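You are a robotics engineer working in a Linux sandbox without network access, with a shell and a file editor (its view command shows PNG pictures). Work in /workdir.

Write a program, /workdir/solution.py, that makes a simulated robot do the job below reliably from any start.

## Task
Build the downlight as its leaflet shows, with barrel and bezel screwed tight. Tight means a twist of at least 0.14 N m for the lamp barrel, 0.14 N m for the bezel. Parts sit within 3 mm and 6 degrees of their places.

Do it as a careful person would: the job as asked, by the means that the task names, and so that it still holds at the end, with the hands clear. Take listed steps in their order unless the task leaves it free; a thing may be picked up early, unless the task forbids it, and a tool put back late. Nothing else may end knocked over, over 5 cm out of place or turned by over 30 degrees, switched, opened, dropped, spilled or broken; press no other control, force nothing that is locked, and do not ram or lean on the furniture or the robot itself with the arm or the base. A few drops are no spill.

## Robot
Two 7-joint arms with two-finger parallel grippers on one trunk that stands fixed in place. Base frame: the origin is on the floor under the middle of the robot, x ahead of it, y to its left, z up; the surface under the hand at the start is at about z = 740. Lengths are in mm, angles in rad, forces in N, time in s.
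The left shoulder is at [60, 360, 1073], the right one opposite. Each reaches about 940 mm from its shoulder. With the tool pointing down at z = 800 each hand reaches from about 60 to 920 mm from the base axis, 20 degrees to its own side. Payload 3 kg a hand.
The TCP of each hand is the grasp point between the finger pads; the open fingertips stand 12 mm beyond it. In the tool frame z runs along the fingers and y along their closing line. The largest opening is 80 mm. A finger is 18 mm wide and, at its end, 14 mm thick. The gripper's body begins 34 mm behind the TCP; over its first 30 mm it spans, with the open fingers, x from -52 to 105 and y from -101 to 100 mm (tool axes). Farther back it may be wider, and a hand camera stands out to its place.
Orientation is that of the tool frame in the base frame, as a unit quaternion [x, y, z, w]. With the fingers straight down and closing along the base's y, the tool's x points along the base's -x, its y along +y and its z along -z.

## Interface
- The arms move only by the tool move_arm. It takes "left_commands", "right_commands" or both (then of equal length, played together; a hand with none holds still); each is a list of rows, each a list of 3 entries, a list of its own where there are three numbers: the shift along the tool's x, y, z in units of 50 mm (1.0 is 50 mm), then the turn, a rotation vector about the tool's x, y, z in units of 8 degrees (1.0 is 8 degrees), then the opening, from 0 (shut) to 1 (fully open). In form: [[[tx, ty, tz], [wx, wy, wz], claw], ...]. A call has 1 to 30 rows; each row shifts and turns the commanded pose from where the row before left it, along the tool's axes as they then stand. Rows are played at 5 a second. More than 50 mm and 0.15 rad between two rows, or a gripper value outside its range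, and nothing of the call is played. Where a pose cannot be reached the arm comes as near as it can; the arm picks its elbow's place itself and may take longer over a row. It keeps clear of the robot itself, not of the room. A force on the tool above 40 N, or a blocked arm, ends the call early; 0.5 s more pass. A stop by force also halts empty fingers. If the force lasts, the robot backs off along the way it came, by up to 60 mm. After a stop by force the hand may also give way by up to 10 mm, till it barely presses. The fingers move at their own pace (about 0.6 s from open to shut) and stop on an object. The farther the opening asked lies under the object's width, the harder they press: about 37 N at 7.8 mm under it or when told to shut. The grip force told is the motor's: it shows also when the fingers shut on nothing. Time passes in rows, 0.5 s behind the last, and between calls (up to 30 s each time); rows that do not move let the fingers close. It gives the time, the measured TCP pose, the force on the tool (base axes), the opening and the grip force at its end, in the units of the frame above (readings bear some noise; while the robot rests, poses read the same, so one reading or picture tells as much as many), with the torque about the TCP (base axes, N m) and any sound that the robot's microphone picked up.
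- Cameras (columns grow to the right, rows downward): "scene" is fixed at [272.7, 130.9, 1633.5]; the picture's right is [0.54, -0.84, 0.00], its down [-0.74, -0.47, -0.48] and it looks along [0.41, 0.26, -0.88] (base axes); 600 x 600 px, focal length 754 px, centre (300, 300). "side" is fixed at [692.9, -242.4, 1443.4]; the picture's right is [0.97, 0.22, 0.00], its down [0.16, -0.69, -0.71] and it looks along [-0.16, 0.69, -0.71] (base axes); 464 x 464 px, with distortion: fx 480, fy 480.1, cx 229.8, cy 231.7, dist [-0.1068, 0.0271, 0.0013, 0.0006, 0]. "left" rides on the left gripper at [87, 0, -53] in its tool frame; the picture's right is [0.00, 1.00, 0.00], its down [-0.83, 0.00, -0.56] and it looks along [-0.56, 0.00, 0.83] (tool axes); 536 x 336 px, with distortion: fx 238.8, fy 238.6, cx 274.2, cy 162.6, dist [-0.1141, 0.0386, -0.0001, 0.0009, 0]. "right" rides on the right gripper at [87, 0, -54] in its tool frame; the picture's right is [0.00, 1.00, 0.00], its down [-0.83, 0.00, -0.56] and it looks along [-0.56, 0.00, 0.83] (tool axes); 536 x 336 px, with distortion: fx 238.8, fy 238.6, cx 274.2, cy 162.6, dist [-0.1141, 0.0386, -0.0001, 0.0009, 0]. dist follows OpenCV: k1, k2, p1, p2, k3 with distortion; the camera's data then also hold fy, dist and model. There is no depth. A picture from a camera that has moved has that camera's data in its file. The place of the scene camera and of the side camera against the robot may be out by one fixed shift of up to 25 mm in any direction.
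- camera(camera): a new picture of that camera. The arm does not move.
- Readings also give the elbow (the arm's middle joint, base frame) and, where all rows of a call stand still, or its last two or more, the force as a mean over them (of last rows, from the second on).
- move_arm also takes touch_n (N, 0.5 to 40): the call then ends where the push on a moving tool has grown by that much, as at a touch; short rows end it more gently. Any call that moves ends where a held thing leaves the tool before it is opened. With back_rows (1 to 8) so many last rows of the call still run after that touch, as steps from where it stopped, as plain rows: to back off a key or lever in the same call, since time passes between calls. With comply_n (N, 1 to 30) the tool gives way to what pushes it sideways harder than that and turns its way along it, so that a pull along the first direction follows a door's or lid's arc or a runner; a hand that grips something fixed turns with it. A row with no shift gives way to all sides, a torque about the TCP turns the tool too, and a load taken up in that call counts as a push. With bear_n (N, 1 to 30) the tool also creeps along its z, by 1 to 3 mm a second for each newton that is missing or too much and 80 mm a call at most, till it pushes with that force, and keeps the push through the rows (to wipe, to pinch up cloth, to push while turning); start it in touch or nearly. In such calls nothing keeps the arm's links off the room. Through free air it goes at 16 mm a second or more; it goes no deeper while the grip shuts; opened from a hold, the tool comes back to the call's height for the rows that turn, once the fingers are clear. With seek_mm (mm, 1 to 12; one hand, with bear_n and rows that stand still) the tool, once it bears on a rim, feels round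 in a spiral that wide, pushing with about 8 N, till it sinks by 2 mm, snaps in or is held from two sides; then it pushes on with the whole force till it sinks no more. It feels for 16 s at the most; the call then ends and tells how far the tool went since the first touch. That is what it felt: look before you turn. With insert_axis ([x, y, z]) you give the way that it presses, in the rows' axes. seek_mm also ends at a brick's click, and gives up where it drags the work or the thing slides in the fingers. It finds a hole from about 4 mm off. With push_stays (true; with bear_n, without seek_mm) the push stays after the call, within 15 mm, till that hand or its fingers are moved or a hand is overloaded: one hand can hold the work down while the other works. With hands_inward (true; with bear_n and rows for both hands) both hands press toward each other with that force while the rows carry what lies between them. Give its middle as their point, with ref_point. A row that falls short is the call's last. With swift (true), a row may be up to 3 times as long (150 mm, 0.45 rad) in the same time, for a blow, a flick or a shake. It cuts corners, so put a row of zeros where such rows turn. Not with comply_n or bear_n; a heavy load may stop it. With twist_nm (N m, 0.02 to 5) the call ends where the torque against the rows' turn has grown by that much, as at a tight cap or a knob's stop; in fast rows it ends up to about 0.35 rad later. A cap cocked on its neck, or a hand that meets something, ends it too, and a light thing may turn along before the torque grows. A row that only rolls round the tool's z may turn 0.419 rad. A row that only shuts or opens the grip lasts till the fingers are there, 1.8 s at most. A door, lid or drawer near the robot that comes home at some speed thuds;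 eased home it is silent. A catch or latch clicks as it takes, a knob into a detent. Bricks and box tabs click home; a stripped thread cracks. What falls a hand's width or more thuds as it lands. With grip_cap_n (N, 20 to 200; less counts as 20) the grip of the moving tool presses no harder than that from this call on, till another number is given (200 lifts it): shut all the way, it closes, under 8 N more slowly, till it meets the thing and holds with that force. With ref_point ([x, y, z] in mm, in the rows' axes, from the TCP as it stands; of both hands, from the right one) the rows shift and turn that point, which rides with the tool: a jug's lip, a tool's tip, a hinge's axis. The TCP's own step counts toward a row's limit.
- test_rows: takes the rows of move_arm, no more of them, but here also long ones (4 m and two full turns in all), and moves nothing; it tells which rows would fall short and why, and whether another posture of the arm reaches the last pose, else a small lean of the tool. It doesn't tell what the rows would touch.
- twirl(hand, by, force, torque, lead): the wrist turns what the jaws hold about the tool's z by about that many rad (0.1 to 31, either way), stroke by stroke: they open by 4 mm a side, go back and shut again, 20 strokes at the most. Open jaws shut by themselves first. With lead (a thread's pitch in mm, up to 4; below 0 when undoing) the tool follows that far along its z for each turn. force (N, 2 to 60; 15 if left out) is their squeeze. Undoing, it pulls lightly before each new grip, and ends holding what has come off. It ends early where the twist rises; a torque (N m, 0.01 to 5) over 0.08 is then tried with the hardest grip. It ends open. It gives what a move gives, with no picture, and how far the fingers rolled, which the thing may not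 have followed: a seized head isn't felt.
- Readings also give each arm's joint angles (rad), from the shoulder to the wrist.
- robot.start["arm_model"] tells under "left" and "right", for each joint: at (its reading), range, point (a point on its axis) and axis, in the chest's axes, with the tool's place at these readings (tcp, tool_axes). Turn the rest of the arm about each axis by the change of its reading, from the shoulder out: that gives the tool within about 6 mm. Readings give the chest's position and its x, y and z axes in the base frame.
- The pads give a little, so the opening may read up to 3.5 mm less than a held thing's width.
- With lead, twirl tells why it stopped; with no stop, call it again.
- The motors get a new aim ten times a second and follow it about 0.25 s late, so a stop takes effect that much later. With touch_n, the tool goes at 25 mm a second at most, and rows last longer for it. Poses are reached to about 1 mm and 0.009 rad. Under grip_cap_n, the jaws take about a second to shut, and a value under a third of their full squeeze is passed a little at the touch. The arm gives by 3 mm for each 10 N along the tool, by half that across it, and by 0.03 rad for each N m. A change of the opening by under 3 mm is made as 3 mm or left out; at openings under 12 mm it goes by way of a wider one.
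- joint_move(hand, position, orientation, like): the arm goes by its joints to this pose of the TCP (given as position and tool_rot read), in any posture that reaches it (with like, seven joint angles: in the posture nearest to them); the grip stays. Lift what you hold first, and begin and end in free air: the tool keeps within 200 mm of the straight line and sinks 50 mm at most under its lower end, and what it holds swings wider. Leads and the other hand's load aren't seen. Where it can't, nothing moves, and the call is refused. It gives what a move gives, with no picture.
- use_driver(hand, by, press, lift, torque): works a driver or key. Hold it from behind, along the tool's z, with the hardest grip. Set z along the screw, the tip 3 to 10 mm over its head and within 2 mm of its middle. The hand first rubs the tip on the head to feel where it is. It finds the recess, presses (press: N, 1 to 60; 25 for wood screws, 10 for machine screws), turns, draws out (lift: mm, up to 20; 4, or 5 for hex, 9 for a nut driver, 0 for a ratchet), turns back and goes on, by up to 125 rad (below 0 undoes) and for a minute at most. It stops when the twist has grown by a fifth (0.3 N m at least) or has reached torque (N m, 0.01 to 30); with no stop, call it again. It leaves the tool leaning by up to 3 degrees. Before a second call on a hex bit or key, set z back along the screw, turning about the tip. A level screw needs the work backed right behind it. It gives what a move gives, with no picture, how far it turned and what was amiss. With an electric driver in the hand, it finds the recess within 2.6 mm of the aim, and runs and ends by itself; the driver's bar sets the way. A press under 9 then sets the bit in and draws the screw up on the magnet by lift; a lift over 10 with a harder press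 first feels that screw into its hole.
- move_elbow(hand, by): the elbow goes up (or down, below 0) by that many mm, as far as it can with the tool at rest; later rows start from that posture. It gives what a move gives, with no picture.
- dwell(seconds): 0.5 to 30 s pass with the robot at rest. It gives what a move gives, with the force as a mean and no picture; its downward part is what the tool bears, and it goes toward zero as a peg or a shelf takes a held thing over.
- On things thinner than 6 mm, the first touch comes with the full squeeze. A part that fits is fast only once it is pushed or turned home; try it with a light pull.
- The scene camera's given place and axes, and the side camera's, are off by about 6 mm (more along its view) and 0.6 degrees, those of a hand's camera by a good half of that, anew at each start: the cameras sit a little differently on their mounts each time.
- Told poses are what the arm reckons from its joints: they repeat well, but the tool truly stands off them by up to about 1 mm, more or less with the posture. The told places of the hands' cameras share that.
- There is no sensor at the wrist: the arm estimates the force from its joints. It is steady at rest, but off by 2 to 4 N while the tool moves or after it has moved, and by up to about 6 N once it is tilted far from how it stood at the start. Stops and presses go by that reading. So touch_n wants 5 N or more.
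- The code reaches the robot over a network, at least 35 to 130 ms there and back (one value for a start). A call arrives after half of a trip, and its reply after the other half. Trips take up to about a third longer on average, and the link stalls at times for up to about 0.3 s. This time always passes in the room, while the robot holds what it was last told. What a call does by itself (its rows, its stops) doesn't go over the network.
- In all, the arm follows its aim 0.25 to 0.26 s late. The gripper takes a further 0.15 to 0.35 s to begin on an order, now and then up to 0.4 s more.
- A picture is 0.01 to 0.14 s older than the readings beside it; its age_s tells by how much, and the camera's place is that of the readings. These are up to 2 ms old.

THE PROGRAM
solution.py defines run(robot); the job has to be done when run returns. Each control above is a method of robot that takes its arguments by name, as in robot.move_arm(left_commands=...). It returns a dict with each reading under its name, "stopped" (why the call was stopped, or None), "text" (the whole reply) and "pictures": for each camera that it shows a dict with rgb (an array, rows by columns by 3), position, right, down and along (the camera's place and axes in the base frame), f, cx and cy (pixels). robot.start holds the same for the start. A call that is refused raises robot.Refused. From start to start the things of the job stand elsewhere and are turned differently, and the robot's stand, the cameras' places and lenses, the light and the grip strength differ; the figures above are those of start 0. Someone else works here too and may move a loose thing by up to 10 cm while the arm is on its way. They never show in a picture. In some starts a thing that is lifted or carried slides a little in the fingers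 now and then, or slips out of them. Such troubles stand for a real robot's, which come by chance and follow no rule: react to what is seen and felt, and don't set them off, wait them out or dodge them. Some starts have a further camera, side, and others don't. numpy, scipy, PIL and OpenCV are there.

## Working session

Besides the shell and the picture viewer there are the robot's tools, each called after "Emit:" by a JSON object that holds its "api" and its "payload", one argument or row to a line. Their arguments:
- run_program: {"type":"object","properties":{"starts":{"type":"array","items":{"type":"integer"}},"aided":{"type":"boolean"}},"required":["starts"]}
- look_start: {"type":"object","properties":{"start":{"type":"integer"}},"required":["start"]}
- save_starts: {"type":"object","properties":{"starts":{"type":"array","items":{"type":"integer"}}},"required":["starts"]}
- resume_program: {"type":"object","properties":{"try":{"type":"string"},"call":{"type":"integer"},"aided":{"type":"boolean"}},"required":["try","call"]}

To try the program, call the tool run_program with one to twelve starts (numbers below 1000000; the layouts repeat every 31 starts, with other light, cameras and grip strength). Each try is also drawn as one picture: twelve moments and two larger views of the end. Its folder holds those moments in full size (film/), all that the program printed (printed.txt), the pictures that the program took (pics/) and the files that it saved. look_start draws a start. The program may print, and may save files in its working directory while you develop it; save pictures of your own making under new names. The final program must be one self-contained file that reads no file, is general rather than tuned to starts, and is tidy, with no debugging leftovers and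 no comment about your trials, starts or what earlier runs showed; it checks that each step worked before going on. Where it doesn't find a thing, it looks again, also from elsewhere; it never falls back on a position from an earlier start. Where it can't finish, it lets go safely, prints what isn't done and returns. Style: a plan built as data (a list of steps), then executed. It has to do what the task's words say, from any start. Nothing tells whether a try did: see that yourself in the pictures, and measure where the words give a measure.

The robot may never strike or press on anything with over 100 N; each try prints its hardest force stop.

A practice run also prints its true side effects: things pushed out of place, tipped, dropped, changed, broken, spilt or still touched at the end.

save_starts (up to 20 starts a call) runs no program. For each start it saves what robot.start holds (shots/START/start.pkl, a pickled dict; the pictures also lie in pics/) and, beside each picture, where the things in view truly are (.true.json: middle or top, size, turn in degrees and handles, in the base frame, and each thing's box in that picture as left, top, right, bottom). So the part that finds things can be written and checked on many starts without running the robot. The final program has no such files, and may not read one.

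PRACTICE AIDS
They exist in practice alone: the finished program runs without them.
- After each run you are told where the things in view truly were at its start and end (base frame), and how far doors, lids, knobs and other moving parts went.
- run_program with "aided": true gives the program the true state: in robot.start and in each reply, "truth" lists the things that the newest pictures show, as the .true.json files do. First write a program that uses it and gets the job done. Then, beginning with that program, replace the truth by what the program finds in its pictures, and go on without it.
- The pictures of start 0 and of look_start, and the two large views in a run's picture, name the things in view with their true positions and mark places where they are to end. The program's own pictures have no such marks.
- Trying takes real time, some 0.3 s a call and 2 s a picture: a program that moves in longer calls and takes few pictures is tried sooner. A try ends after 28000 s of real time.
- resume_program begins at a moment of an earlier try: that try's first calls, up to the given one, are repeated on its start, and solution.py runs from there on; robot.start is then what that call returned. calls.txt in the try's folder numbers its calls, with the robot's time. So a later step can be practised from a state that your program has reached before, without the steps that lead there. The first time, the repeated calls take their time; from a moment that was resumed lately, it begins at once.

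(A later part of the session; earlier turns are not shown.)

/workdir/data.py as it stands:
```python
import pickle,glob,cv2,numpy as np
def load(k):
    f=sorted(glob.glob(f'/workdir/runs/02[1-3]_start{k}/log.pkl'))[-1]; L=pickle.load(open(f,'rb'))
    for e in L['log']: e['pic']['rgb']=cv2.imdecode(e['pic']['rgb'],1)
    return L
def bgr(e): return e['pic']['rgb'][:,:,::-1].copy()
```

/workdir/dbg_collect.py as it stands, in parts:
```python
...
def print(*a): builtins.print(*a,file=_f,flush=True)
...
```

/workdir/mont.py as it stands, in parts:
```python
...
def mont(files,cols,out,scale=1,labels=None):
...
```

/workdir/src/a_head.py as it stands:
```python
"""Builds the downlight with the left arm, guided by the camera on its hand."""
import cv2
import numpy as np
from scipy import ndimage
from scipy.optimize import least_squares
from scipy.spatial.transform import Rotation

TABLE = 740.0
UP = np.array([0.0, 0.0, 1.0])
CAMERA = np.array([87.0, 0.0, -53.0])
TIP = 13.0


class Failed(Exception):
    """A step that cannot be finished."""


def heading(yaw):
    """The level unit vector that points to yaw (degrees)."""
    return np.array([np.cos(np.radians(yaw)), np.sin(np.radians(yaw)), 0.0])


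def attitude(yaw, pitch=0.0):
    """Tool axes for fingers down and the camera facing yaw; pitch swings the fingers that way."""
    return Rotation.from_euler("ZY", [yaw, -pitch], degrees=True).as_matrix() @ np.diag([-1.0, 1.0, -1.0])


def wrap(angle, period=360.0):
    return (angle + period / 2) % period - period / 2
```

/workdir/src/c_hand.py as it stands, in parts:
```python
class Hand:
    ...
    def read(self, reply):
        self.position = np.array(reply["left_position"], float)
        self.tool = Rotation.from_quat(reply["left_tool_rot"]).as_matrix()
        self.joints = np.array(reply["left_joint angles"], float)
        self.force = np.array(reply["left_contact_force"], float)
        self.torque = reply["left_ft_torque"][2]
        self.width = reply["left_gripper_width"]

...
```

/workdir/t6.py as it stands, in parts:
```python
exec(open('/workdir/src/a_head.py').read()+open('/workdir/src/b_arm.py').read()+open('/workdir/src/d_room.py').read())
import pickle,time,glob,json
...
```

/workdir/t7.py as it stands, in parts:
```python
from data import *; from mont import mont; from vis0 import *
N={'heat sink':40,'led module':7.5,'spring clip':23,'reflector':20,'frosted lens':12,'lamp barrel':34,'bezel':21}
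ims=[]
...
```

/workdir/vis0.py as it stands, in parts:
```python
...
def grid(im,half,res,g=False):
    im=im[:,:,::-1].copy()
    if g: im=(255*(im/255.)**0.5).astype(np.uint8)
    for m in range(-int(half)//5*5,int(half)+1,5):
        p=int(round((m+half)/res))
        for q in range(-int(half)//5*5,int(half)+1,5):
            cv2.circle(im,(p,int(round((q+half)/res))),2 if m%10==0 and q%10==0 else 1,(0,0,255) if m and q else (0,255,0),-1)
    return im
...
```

View /workdir/pics/a.png

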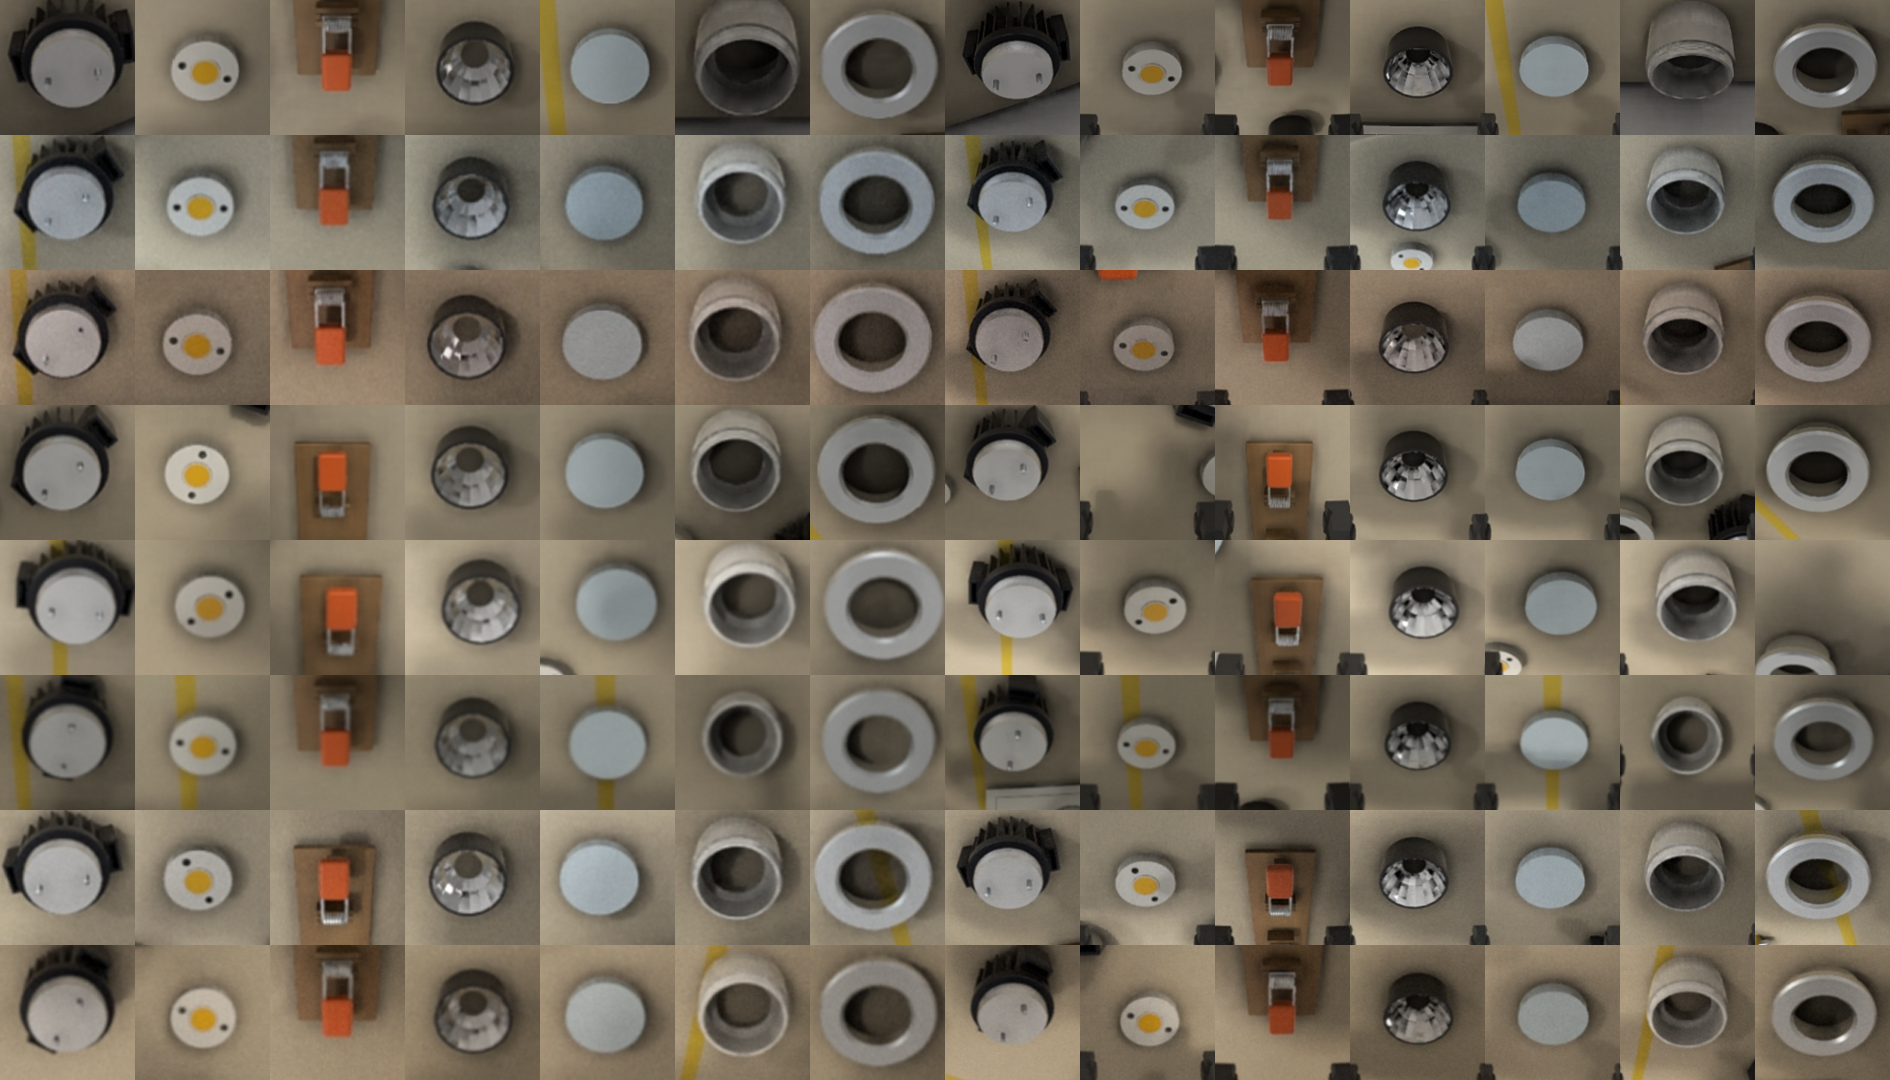

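```bash
cd /workdir; git init -q 2>/dev/null; cat > src/e_view.py <<'EOF'
def circle(radius, height, count=60):
    """Points on a level circle round the z axis, and its outward normals."""
    out = np.array([heading(angle) for angle in np.arange(count) * 360 / count])
    return radius * out + height * UP, out


class View:
    """A picture of the hand's camera. mount holds that camera's shift (mm) and turn (0.01 rad) off its told place."""

    def __init__(self, picture, opening, mount):
        self.mount = mount
        self.place = np.array(picture["position"], float)
        self.axes = Rotation.from_matrix(np.array([picture[key] for key in ("right", "down", "along")]).T).as_matrix()
        self.focal = np.array([picture["f"], picture.get("fy", picture["f"])])
        self.centre = np.array([picture["cx"], picture["cy"]])
        self.distortion = picture.get("dist", np.zeros(5))
        self.rgb = picture["rgb"].astype(np.float32)
        red, green, blue = np.log(cv2.GaussianBlur(self.rgb, (0, 0), 0.6) + 6).transpose(2, 0, 1)
        self.tones = np.dstack([(red + green + blue) / 3, red - blue, green - (red + blue) / 2])
        self.clear = np.ones(red.shape, np.float32)
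        self.clear[[0, -1]] = self.clear[:, [0, -1]] = 0
        for side in (-1, 1):
            for low, high in ((0, 1), (1, 2), (2, 3)):
                self.hide([(x, side * (opening / 2 + y), z) for z, *ys in FINGER_OUTLINE[[low, high]] for y in ys
                           for x in (-15, 15)])

    def hide(self, corners):
        """Marks what a solid with these corners in the tool frame covers."""
        pixels = self.pixels((np.array(corners, float) - CAMERA) @ CAMERA_AXES)
        cv2.fillConvexPoly(self.clear, cv2.convexHull(pixels.round().astype(np.int32)), 0)

    def pixels(self, seen):
        depth = np.maximum(seen[..., 2], 0.55 * np.hypot(seen[..., 0], seen[..., 1]) + 1e-6)
        x, y = seen[..., 0] / depth, seen[..., 1] / depth
        k1, k2, p1, p2, k3 = self.distortion
        r = x * x + y * y
        gain = 1 + r * (k1 + r * (k2 + r * k3))
        bent = [x * gain + 2 * p1 * x * y + p2 * (r + 2 * x * x), y * gain + p1 * (r + 2 * y * y) + 2 * p2 * x * y]
        return np.stack(bent, -1) * self.focal + self.centre

    def project(self, points):
        seen = (points - self.place) @ self.axes - self.mount[:3]
        return self.pixels(seen @ cv2.Rodrigues(self.mount[3:] / 100)[0])

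    def sample(self, image, pixels, smooth=cv2.INTER_LINEAR):
        return cv2.remap(image, pixels.astype(np.float32), None, smooth)

    def at(self, points):
        """Lightness, warmth and greenness at a grid of points, and where they can be seen."""
        pixels = self.project(points)
        return self.sample(self.tones, pixels), self.sample(self.clear, pixels) > 0.99


EOF
python3 - <<'EOF'
s=open('/workdir/src/a_head.py').read()
s=s.replace("TIP = 13.0\n","CAMERA_AXES = np.array([[0.0, -0.83, -0.56], [1.0, 0.0, 0.0], [0.0, -0.56, 0.83]])\nTIP = 13.0\n# A finger's outline with a margin: z in the tool frame, inner and outer y from its pad.\nFINGER_OUTLINE = np.array([(17, -3, 18), (-8, -3, 22), (-25, -3, 34), (-45, -12, 40)])\n")
open('/workdir/src/a_head.py','w').write(s)
EOF
cat > vlib.py <<'EOF'
import glob as _g
for _f in sorted(_g.glob('/workdir/src/[a-z]_*.py')): exec(compile(open(_f).read(),_f,'exec'))
from data import *; from mont import mont
import time,sys
np.set_printoptions(precision=2,suppress=True,linewidth=200)
def views(L,mount,pred=lambda l:True): return [View(e['pic'],e['opening'],mount) for e in L['log'] if pred(e['label'])]
def survey(l): return l[0]=='s' and len(l)==2
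def truths(L):
    T={}
    for e in L['log']:
        if survey(e['label']):
            for t in e['truth']: T[(t['name'],tuple(t['centre']))]=t
    return list(T.values())
EOF
cat > t8.py <<'EOF'
exec(open('vlib.py').read())
ims=[]
for k in (0,4,8,7):
    L=load(k)
    for i in(0,1,-2,-6):
        e=L['log'][i];v=View(e['pic'],e['opening'],np.zeros(6));im=bgr(e)
        cs,_=cv2.findContours((v.clear<.5).astype(np.uint8),cv2.RETR_LIST,cv2.CHAIN_APPROX_NONE);cv2.drawContours(im,cs,-1,(0,0,255));ims.append(im)
mont(ims,4,'pics/a.png',.8)
for k in range(16):
    L=load(k); out=[]
    g=np.stack([*np.meshgrid(np.arange(480,680,3.),np.arange(200,450,3.)),np.full((84,67),740.)],-1)
    for v in views(L,np.zeros(6))[:9]:
        t,ok=v.at(g); out.append(np.median(t[ok],0) if ok.sum()>500 else [0,0,0])
    print(k,np.array(out).T.tolist() and np.array(out)[:,0],np.array(out)[:,1])
EOF
python3 t8.py
```

```text
0 [4.83 4.9  4.79 4.65 4.83 0.   4.39 4.9  4.62] [0.24 0.23 0.24 0.24 0.24 0.   0.25 0.22 0.23]
1 [5.09 5.08 4.99 5.1  4.8  4.79 4.9  4.91 5.02] [0.13 0.13 0.13 0.12 0.14 0.14 0.14 0.13 0.13]
2 [5.07 0.   0.   4.93 5.01 5.12 4.98 4.89 5.05] [0.19 0.   0.   0.2  0.19 0.18 0.18 0.2  0.2 ]
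3 [4.92 4.98 4.9  4.93 4.95 4.97 4.9  4.8  4.94] [0.18 0.17 0.18 0.18 0.17 0.18 0.18 0.18 0.19]
4 [4.82 4.97 4.87 4.76 5.01 4.9  4.9  4.92 4.97] [0.32 0.31 0.32 0.32 0.31 0.32 0.32 0.31 0.31]
5 [5.12 4.97 4.92 5.03 4.89 4.84 4.91 4.97 4.88] [0.23 0.24 0.24 0.23 0.24 0.24 0.24 0.24 0.26]
6 [5.05 4.96 4.87 5.   4.67 4.68 4.67 4.81 4.79] [0.21 0.21 0.22 0.2  0.23 0.22 0.22 0.22 0.22]
7 [5.2  0.   5.16 5.2  4.92 4.99 0.   4.99 0.  ] [0.22 0.   0.23 0.22 0.23 0.23 0.   0.23 0.  ]
8 [4.9  4.77 4.73 4.6  4.76 4.58 4.61 0.   4.56] [0.26 0.26 0.26 0.26 0.27 0.25 0.25 0.   0.25]
9 [5.09 5.17 5.09 5.02 5.13 5.07 4.94 4.88 5.06] [0.21 0.2  0.22 0.22 0.21 0.22 0.22 0.22 0.21]
10 [4.91 4.8  4.75 4.69 4.81 4.65 4.67 0.   0.  ] [0.19 0.18 0.19 0.19 0.2  0.2  0.2  0.   0.  ]
11 [4.9  4.85 4.89 4.71 4.89 4.79 4.79 0.   4.76] [0.24 0.24 0.24 0.24 0.25 0.25 0.24 0.   0.23]
12 [5.1  0.   4.91 4.9  4.76 4.72 4.69 4.89 4.8 ] [0.3  0.   0.31 0.3  0.31 0.31 0.31 0.31 0.31]
13 [5.03 5.07 4.99 4.84 5.06 4.8  4.75 4.8  4.83] [0.15 0.14 0.15 0.16 0.15 0.15 0.15 0.14 0.15]
14 [4.96 4.91 4.73 4.76 4.87 4.84 4.6  4.79 4.77] [0.26 0.25 0.26 0.25 0.26 0.25 0.26 0.25 0.26]
15 [5.   4.96 4.86 4.68 4.83 4.92 4.82 4.73 4.9 ] [0.09 0.08 0.09 0.08 0.09 0.09 0.09 0.08 0.09]
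```

View /workdir/pics/a.png

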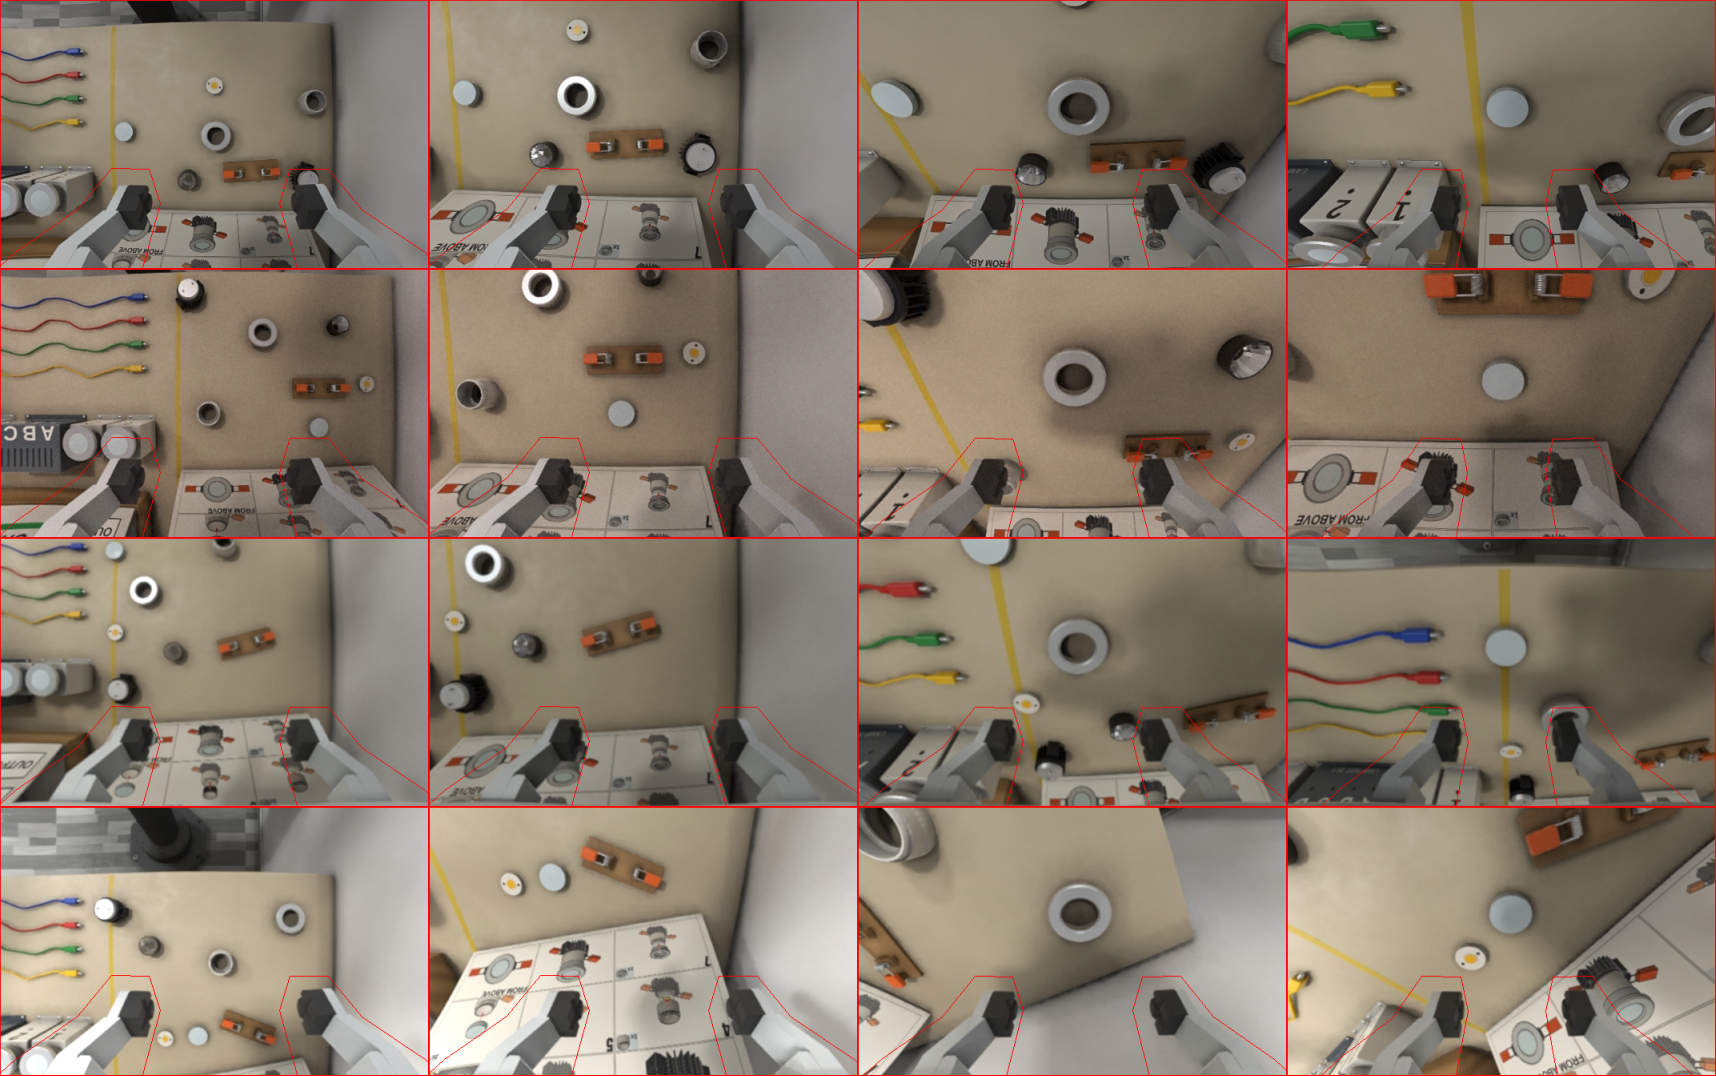

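```bash
cd /workdir; sed -i 's/for x in (-15, 15)\])/for x in (-12, 12)])/' src/e_view.py; cat > t9.py <<'EOF'
exec(open('vlib.py').read())
ims=[]
X,Y=np.meshgrid(np.arange(200,1050,3.),np.arange(-150,800,3.),indexing='ij');G=np.stack([X,Y,0*X+740],-1)
for k in (0,1,4,7,8,9,14,15):
    L=load(k);V=views(L,np.zeros(6),survey)
    t,ok=V[0].at(G);c=(abs(X-580)<100)&(abs(Y-320)<120);tab=np.median(t[ok&c],0)
    free=np.zeros(X.shape);seen=np.zeros(X.shape)
    for v in V:
        t,ok=v.at(G);d=t-tab;d=cv2.GaussianBlur(d,(0,0),1)
        free+=ok&(np.hypot(d[...,1],d[...,2]*1.5)<.06)&(d[...,0]>-1);seen+=ok
    t,ok=V[1].at(G);d=t-tab
    ims.append(cv2.applyColorMap(np.clip(128+d[...,1]*400,0,255).astype(np.uint8),cv2.COLORMAP_JET)[::-1,::-1]*ok[::-1,::-1,None])
    ims.append(np.dstack([free/np.maximum(seen,1)*255,(free>0)*160,(seen==0)*200]).astype(np.uint8)[::-1,::-1])
mont(ims,6,'pics/a.png',1)
EOF
python3 t9.py
```

```text
(no output)
```

View /workdir/pics/a.png

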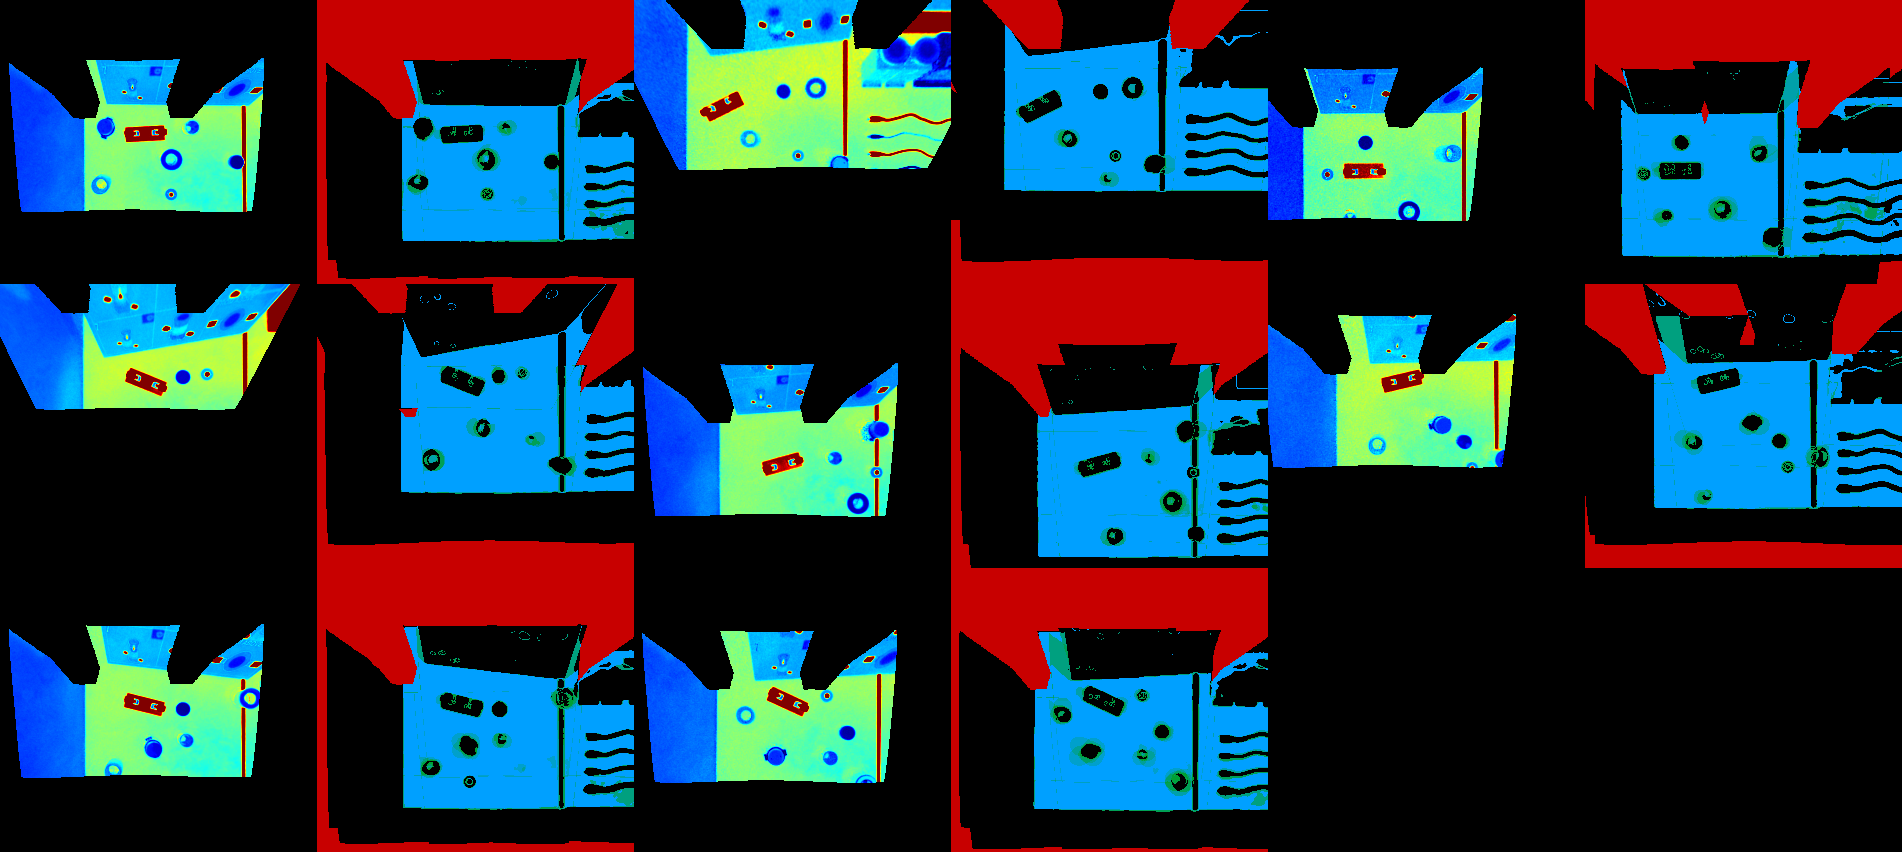

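```bash
cd /workdir; cat > t10.py <<'EOF'
exec(open('vlib.py').read())
ims=[]
for k,x0 in ((14,650),(2,750),(9,700)):
  L=load(k);V=views(L,np.zeros(6),survey);off=L['planes'][0][3]-550
  X,Y=np.meshgrid(np.arange(x0-120,x0+120,.8),np.arange(-120+off,120+off,.8),indexing='ij')
  t,ok=V[0].at(np.stack([X-100,Y+300,0*X+740],-1));tab=np.median(t[ok],0)
  for i,z in((0,0),(2,0),(2,95)):
    v=V[i];G=np.stack([X,Y,0*X+740+z],-1);im=v.sample(v.rgb,v.project(G))[...,::-1].astype(np.uint8).copy()
    im[::25,::25]=(0,0,255);im[150,:,2]=255;im[:,150,2]=255
    ims.append(im[::-1,::-1])
    t,ok=v.at(G);d=t-tab
    ims.append(cv2.applyColorMap(np.clip(128+d[...,1]*600,0,255).astype(np.uint8),cv2.COLORMAP_JET)[::-1,::-1])
mont(ims,6,'pics/a.png',1)
EOF
python3 t10.py
```

```text
(no output)
```

View /workdir/pics/a.png

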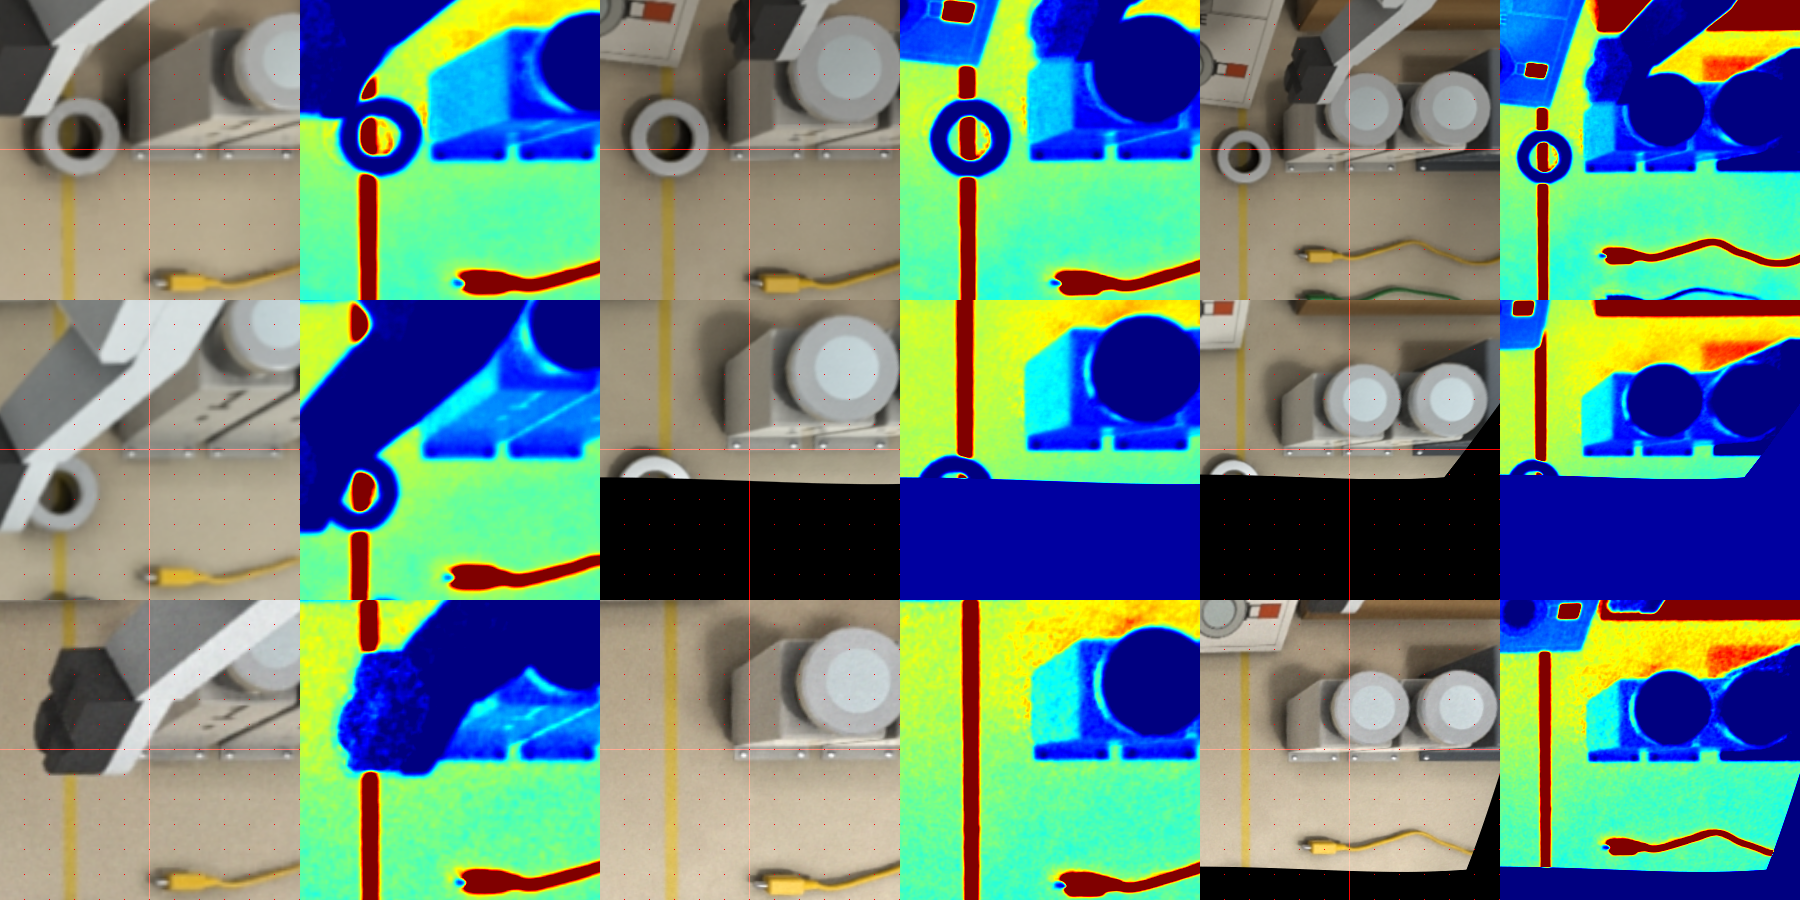

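```bash
cd /workdir; cat > t11.py <<'EOF'
exec(open('vlib.py').read())
import matplotlib; matplotlib.use('Agg'); import matplotlib.pyplot as plt
N={'heat sink':(40,[20]),'led module':(7.5,[17,6.5]),'reflector':(20,[20]),'frosted lens':(12,[20]),'lamp barrel':(34,[22.5,20.5]),'bezel':(21,[30,17])}
fig,ax=plt.subplots(3,6,figsize=(20,10))
R=np.arange(0,42,.75);U=circle(1,0,48)[1]
for k in range(16):
    L=load(k);V=views(L,np.zeros(6),survey);T=truths(L)
    X,Y=np.meshgrid(np.arange(480,680,3.),np.arange(200,450,3.));t,ok=V[0].at(np.stack([X,Y,0*X+740],-1));tab=np.median(t[ok],0)
    for j,(n,(z,rs)) in enumerate(N.items()):
        c=np.r_[[t for t in T if t['name']==n][0]['centre'][:2],740+z]
        for v in V:
            d=c-v.place
            if np.hypot(*d[:2])>-d[2]*.85: continue
            g=np.arange(-50,50.1,1.);X,Y=np.meshgrid(g,g);t,ok=v.at(c+np.stack([X,Y,0*X],-1))
            if not ok[np.hypot(X,Y)<35].all(): continue
            gx,gy=cv2.Sobel(t,-1,1,0)/8,cv2.Sobel(t,-1,0,1)/8
            a,b,cc=(gx*gx).sum(-1),(gy*gy).sum(-1),(gx*gy).sum(-1);n_=a+b+.02**2
            rr=np.hypot(X,Y)[15:-15,15:-15];th=np.arctan2(Y,X)[15:-15,15:-15];K=sum(np.exp(-(rr-r)**2/2) for r in rs);K/=K.sum()
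            s=cv2.filter2D((a-b)/n_,-1,K*np.cos(2*th))+cv2.filter2D(2*cc/n_,-1,K*np.sin(2*th))
            s[np.hypot(X,Y)>10]=-1;i=np.unravel_index(s.argmax(),s.shape);c1=c+[X[i],Y[i],0]
            t2,_=v.at(c1+R[:,None,None]*U);base=np.median(t[ok&(np.hypot(X,Y)>40)][:,0])
            p=np.median(t2,1)-[base,tab[1],tab[2]]
            for m in range(3): ax[m,j].plot(R,p[:,m],lw=.4)
            ax[2,j].plot([40],[s.max()*.3],'k.')
        ax[0,j].set_title(n)
for a in ax.ravel(): a.grid()
plt.tight_layout();plt.savefig('pics/a.png',dpi=85)
EOF
python3 t11.py
```

```text
Traceback (most recent call last):
  File "/workdir/t11.py", line 2, in <module>
    import matplotlib; matplotlib.use('Agg'); import matplotlib.pyplot as plt
    ^^^^^^^^^^^^^^^^^
ModuleNotFoundError: No module named 'matplotlib'
```

View /workdir/pics/a.png

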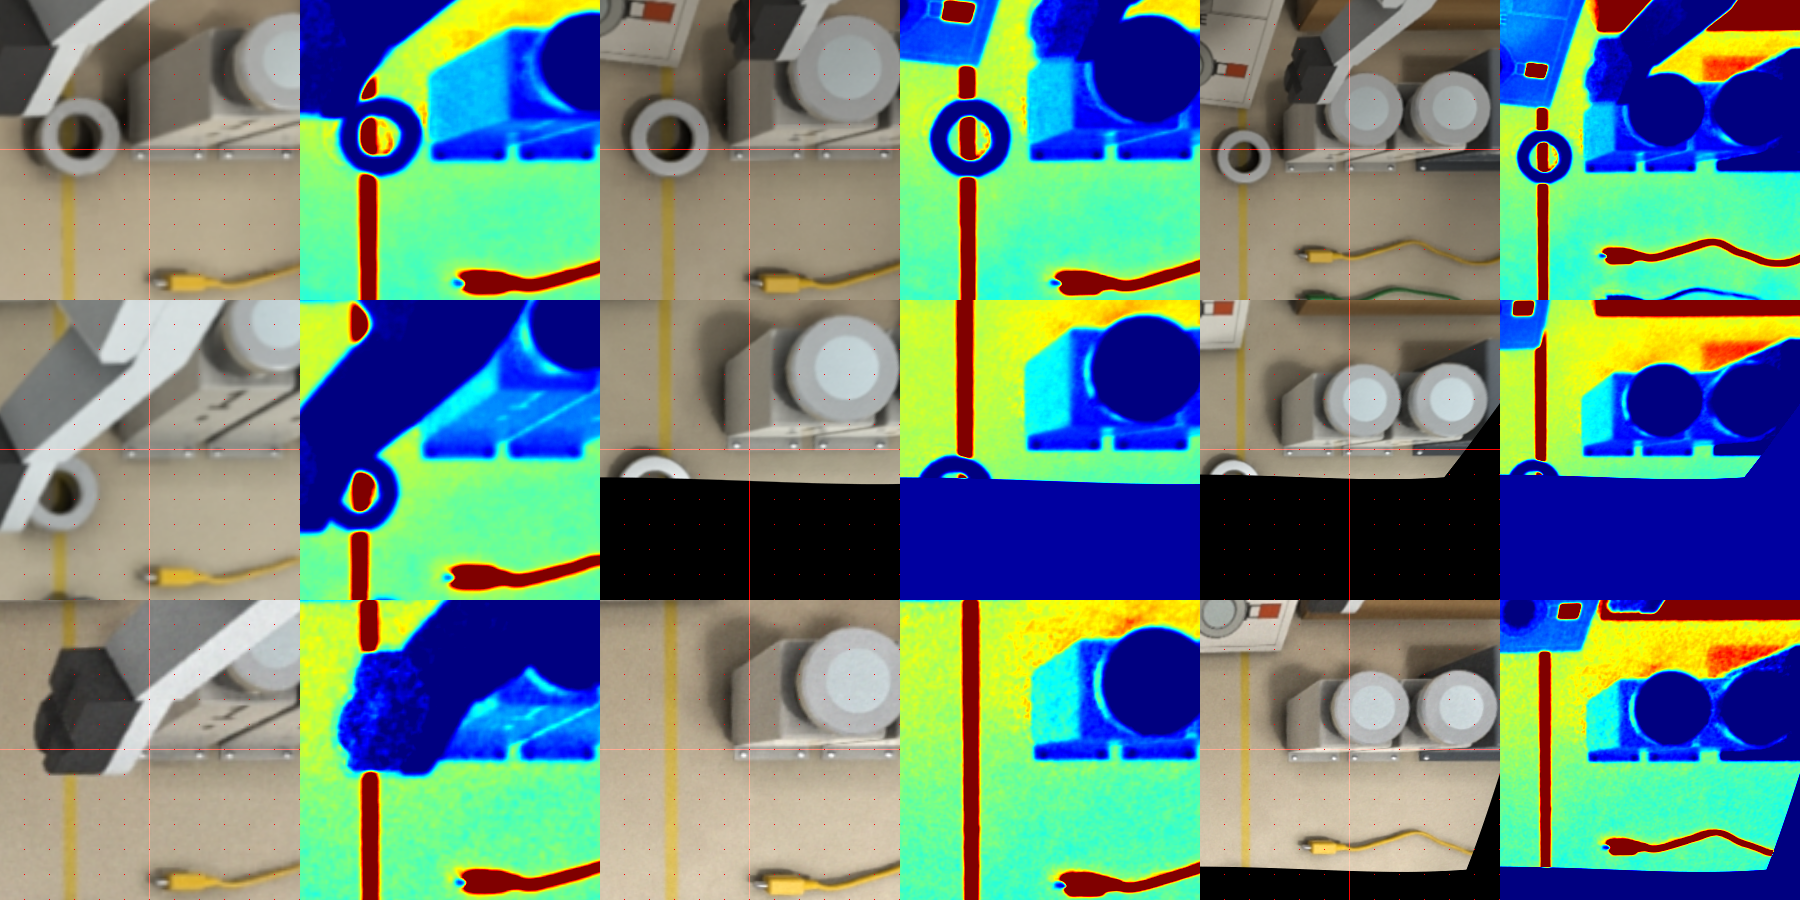

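```bash
cd /workdir; python3 - <<'EOF'
s=open('t11.py').read()
s=s.replace("import matplotlib; matplotlib.use('Agg'); import matplotlib.pyplot as plt\n","P={};S={}\n").replace("fig,ax=plt.subplots(3,6,figsize=(20,10))\n","")
s=s.replace("R=np.arange(0,42,.75)","R=np.array([0,4,8,10,12,14,16,18,19.5,21,22.5,24,26,28,30,32,35])")
s=s.replace("p=np.median(t2,1)","p=np.mean(t2,1)")
s=s[:s.index("            for m in range(3)")]+"""            P.setdefault(n,[]).append(p);S.setdefault(n,[]).append(s.max())
for n in P:
    print(n,len(S[n]),np.percentile(S[n],[0,5,50,100]));print('   ',(R).round().astype(int))
    for m in(0,1):
        for q in(2,98): print('LW'[m],'%2d'%q,(100*np.percentile(np.array(P[n])[...,m],q,axis=0)).round().astype(int))
"""
open('t11.py','w').write(s)
EOF
python3 t11.py
```

```text
led module 39 [0.89 0.91 0.93 0.95]
    [ 0  4  8 10 12 14 16 18 20 21 22 24 26 28 30 32 35]
L  2 [-38 -26  15  20  15  21  10 -20 -30 -26 -20 -15 -10  -7 -17 -22 -28]
L 98 [ 23  24  25  29  27  30  23  -3 -15 -14 -10  -6  -3  -1   0   1   1]
W  2 [ 28  24  -7 -16 -17 -17 -16  -9  -4  -3  -2  -2  -2  -2  -2  -3  -3]
W 98 [155 118   6  -9 -13 -13 -10  -3   5   7   8   7   6   6   5   4   4]
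reflector 37 [0.7  0.71 0.78 0.86]
    [ 0  4  8 10 12 14 16 18 20 21 22 24 26 28 30 32 35]
L  2 [-84 -70 -58 -56 -54 -52 -55 -65 -67 -65 -59 -55 -47 -43 -36 -27 -16]
L 98 [  5 -14 -22 -27 -27 -24 -28 -41 -39 -37 -31 -22 -16  -9  -5  -3  -2]
W  2 [-22 -21 -20 -19 -19 -19 -19 -16 -12  -8  -5  -3  -3  -3  -3  -3  -3]
W 98 [ 7  2  9 22 28 29 24 14  8  6  8  9  8  8  7  7  6]
frosted lens 34 [0.92 0.92 0.94 0.95]
    [ 0  4  8 10 12 14 16 18 20 21 22 24 26 28 30 32 35]
L  2 [ 15  15  15  16  15  15  15  11  -4 -27 -33 -33 -28 -22 -16 -12  -9]
L 98 [ 33  33  31  31  31  31  31  27  12  -7 -14 -14 -10  -6  -2   0   3]
W  2 [-32 -31 -31 -31 -31 -31 -31 -29 -24 -18 -11  -6  -3  -2  -2  -2  -2]
W 98 [-27 -27 -27 -27 -27 -27 -26 -22 -17  -9   1   7  11  12  13  13  11]
lamp barrel 35 [0.76 0.76 0.81 0.87]
    [ 0  4  8 10 12 14 16 18 20 21 22 24 26 28 30 32 35]
L  2 [-205 -193 -165 -147 -131 -114  -97  -72  -41  -20  -15  -24  -29  -28  -28  -26  -25]
L 98 [-60 -59 -59 -57 -59 -60 -53 -30  -6  14   6  -2  -6  -8  -8  -7  -6]
W  2 [ -7  -9  -9  -9 -10 -12 -15 -16 -17 -17 -13  -9  -5  -4  -4  -3  -3]
W 98 [ 11   8   5   2  -2  -7  -8  -9 -12 -11  -9  -5   0   2   3   3   3]
bezel 37 [0.86 0.88 0.92 0.97]
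    [ 0  4  8 10 12 14 16 18 20 21 22 24 26 28 30 32 35]
L  2 [-166 -167 -150 -137 -137 -142  -97  -26    1    6    6    6    6   -2  -26  -42  -34]
L 98 [-59 -62 -64 -65 -70 -74 -36  21  38  48  50  50  48  33   6 -17 -16]
W  2 [-13 -14 -14 -14 -15 -19 -21 -24 -25 -26 -26 -26 -25 -23 -15 -10  -5]
W 98 [ 17  20  23  22  19  12  -4 -17 -18 -18 -18 -17 -17 -14  -5   5   7]
heat sink 32 [0.79 0.85 0.97 0.98]
    [ 0  4  8 10 12 14 16 18 20 21 22 24 26 28 30 32 35]
L  2 [  12   12   12   12   11   12   12    4  -24  -89 -118  -98  -81  -76  -68  -65  -62]
L 98 [ 60  60  60  58  56  58  58  49  18 -11 -29 -32 -37 -39 -32 -22 -12]
W  2 [-30 -30 -30 -29 -29 -28 -28 -27 -24 -21 -20 -17 -12  -9  -6  -4  -3]
W 98 [-13 -13 -14 -15 -16 -15 -16 -17 -16 -11  -5   0   3   4   5   6   6]
```

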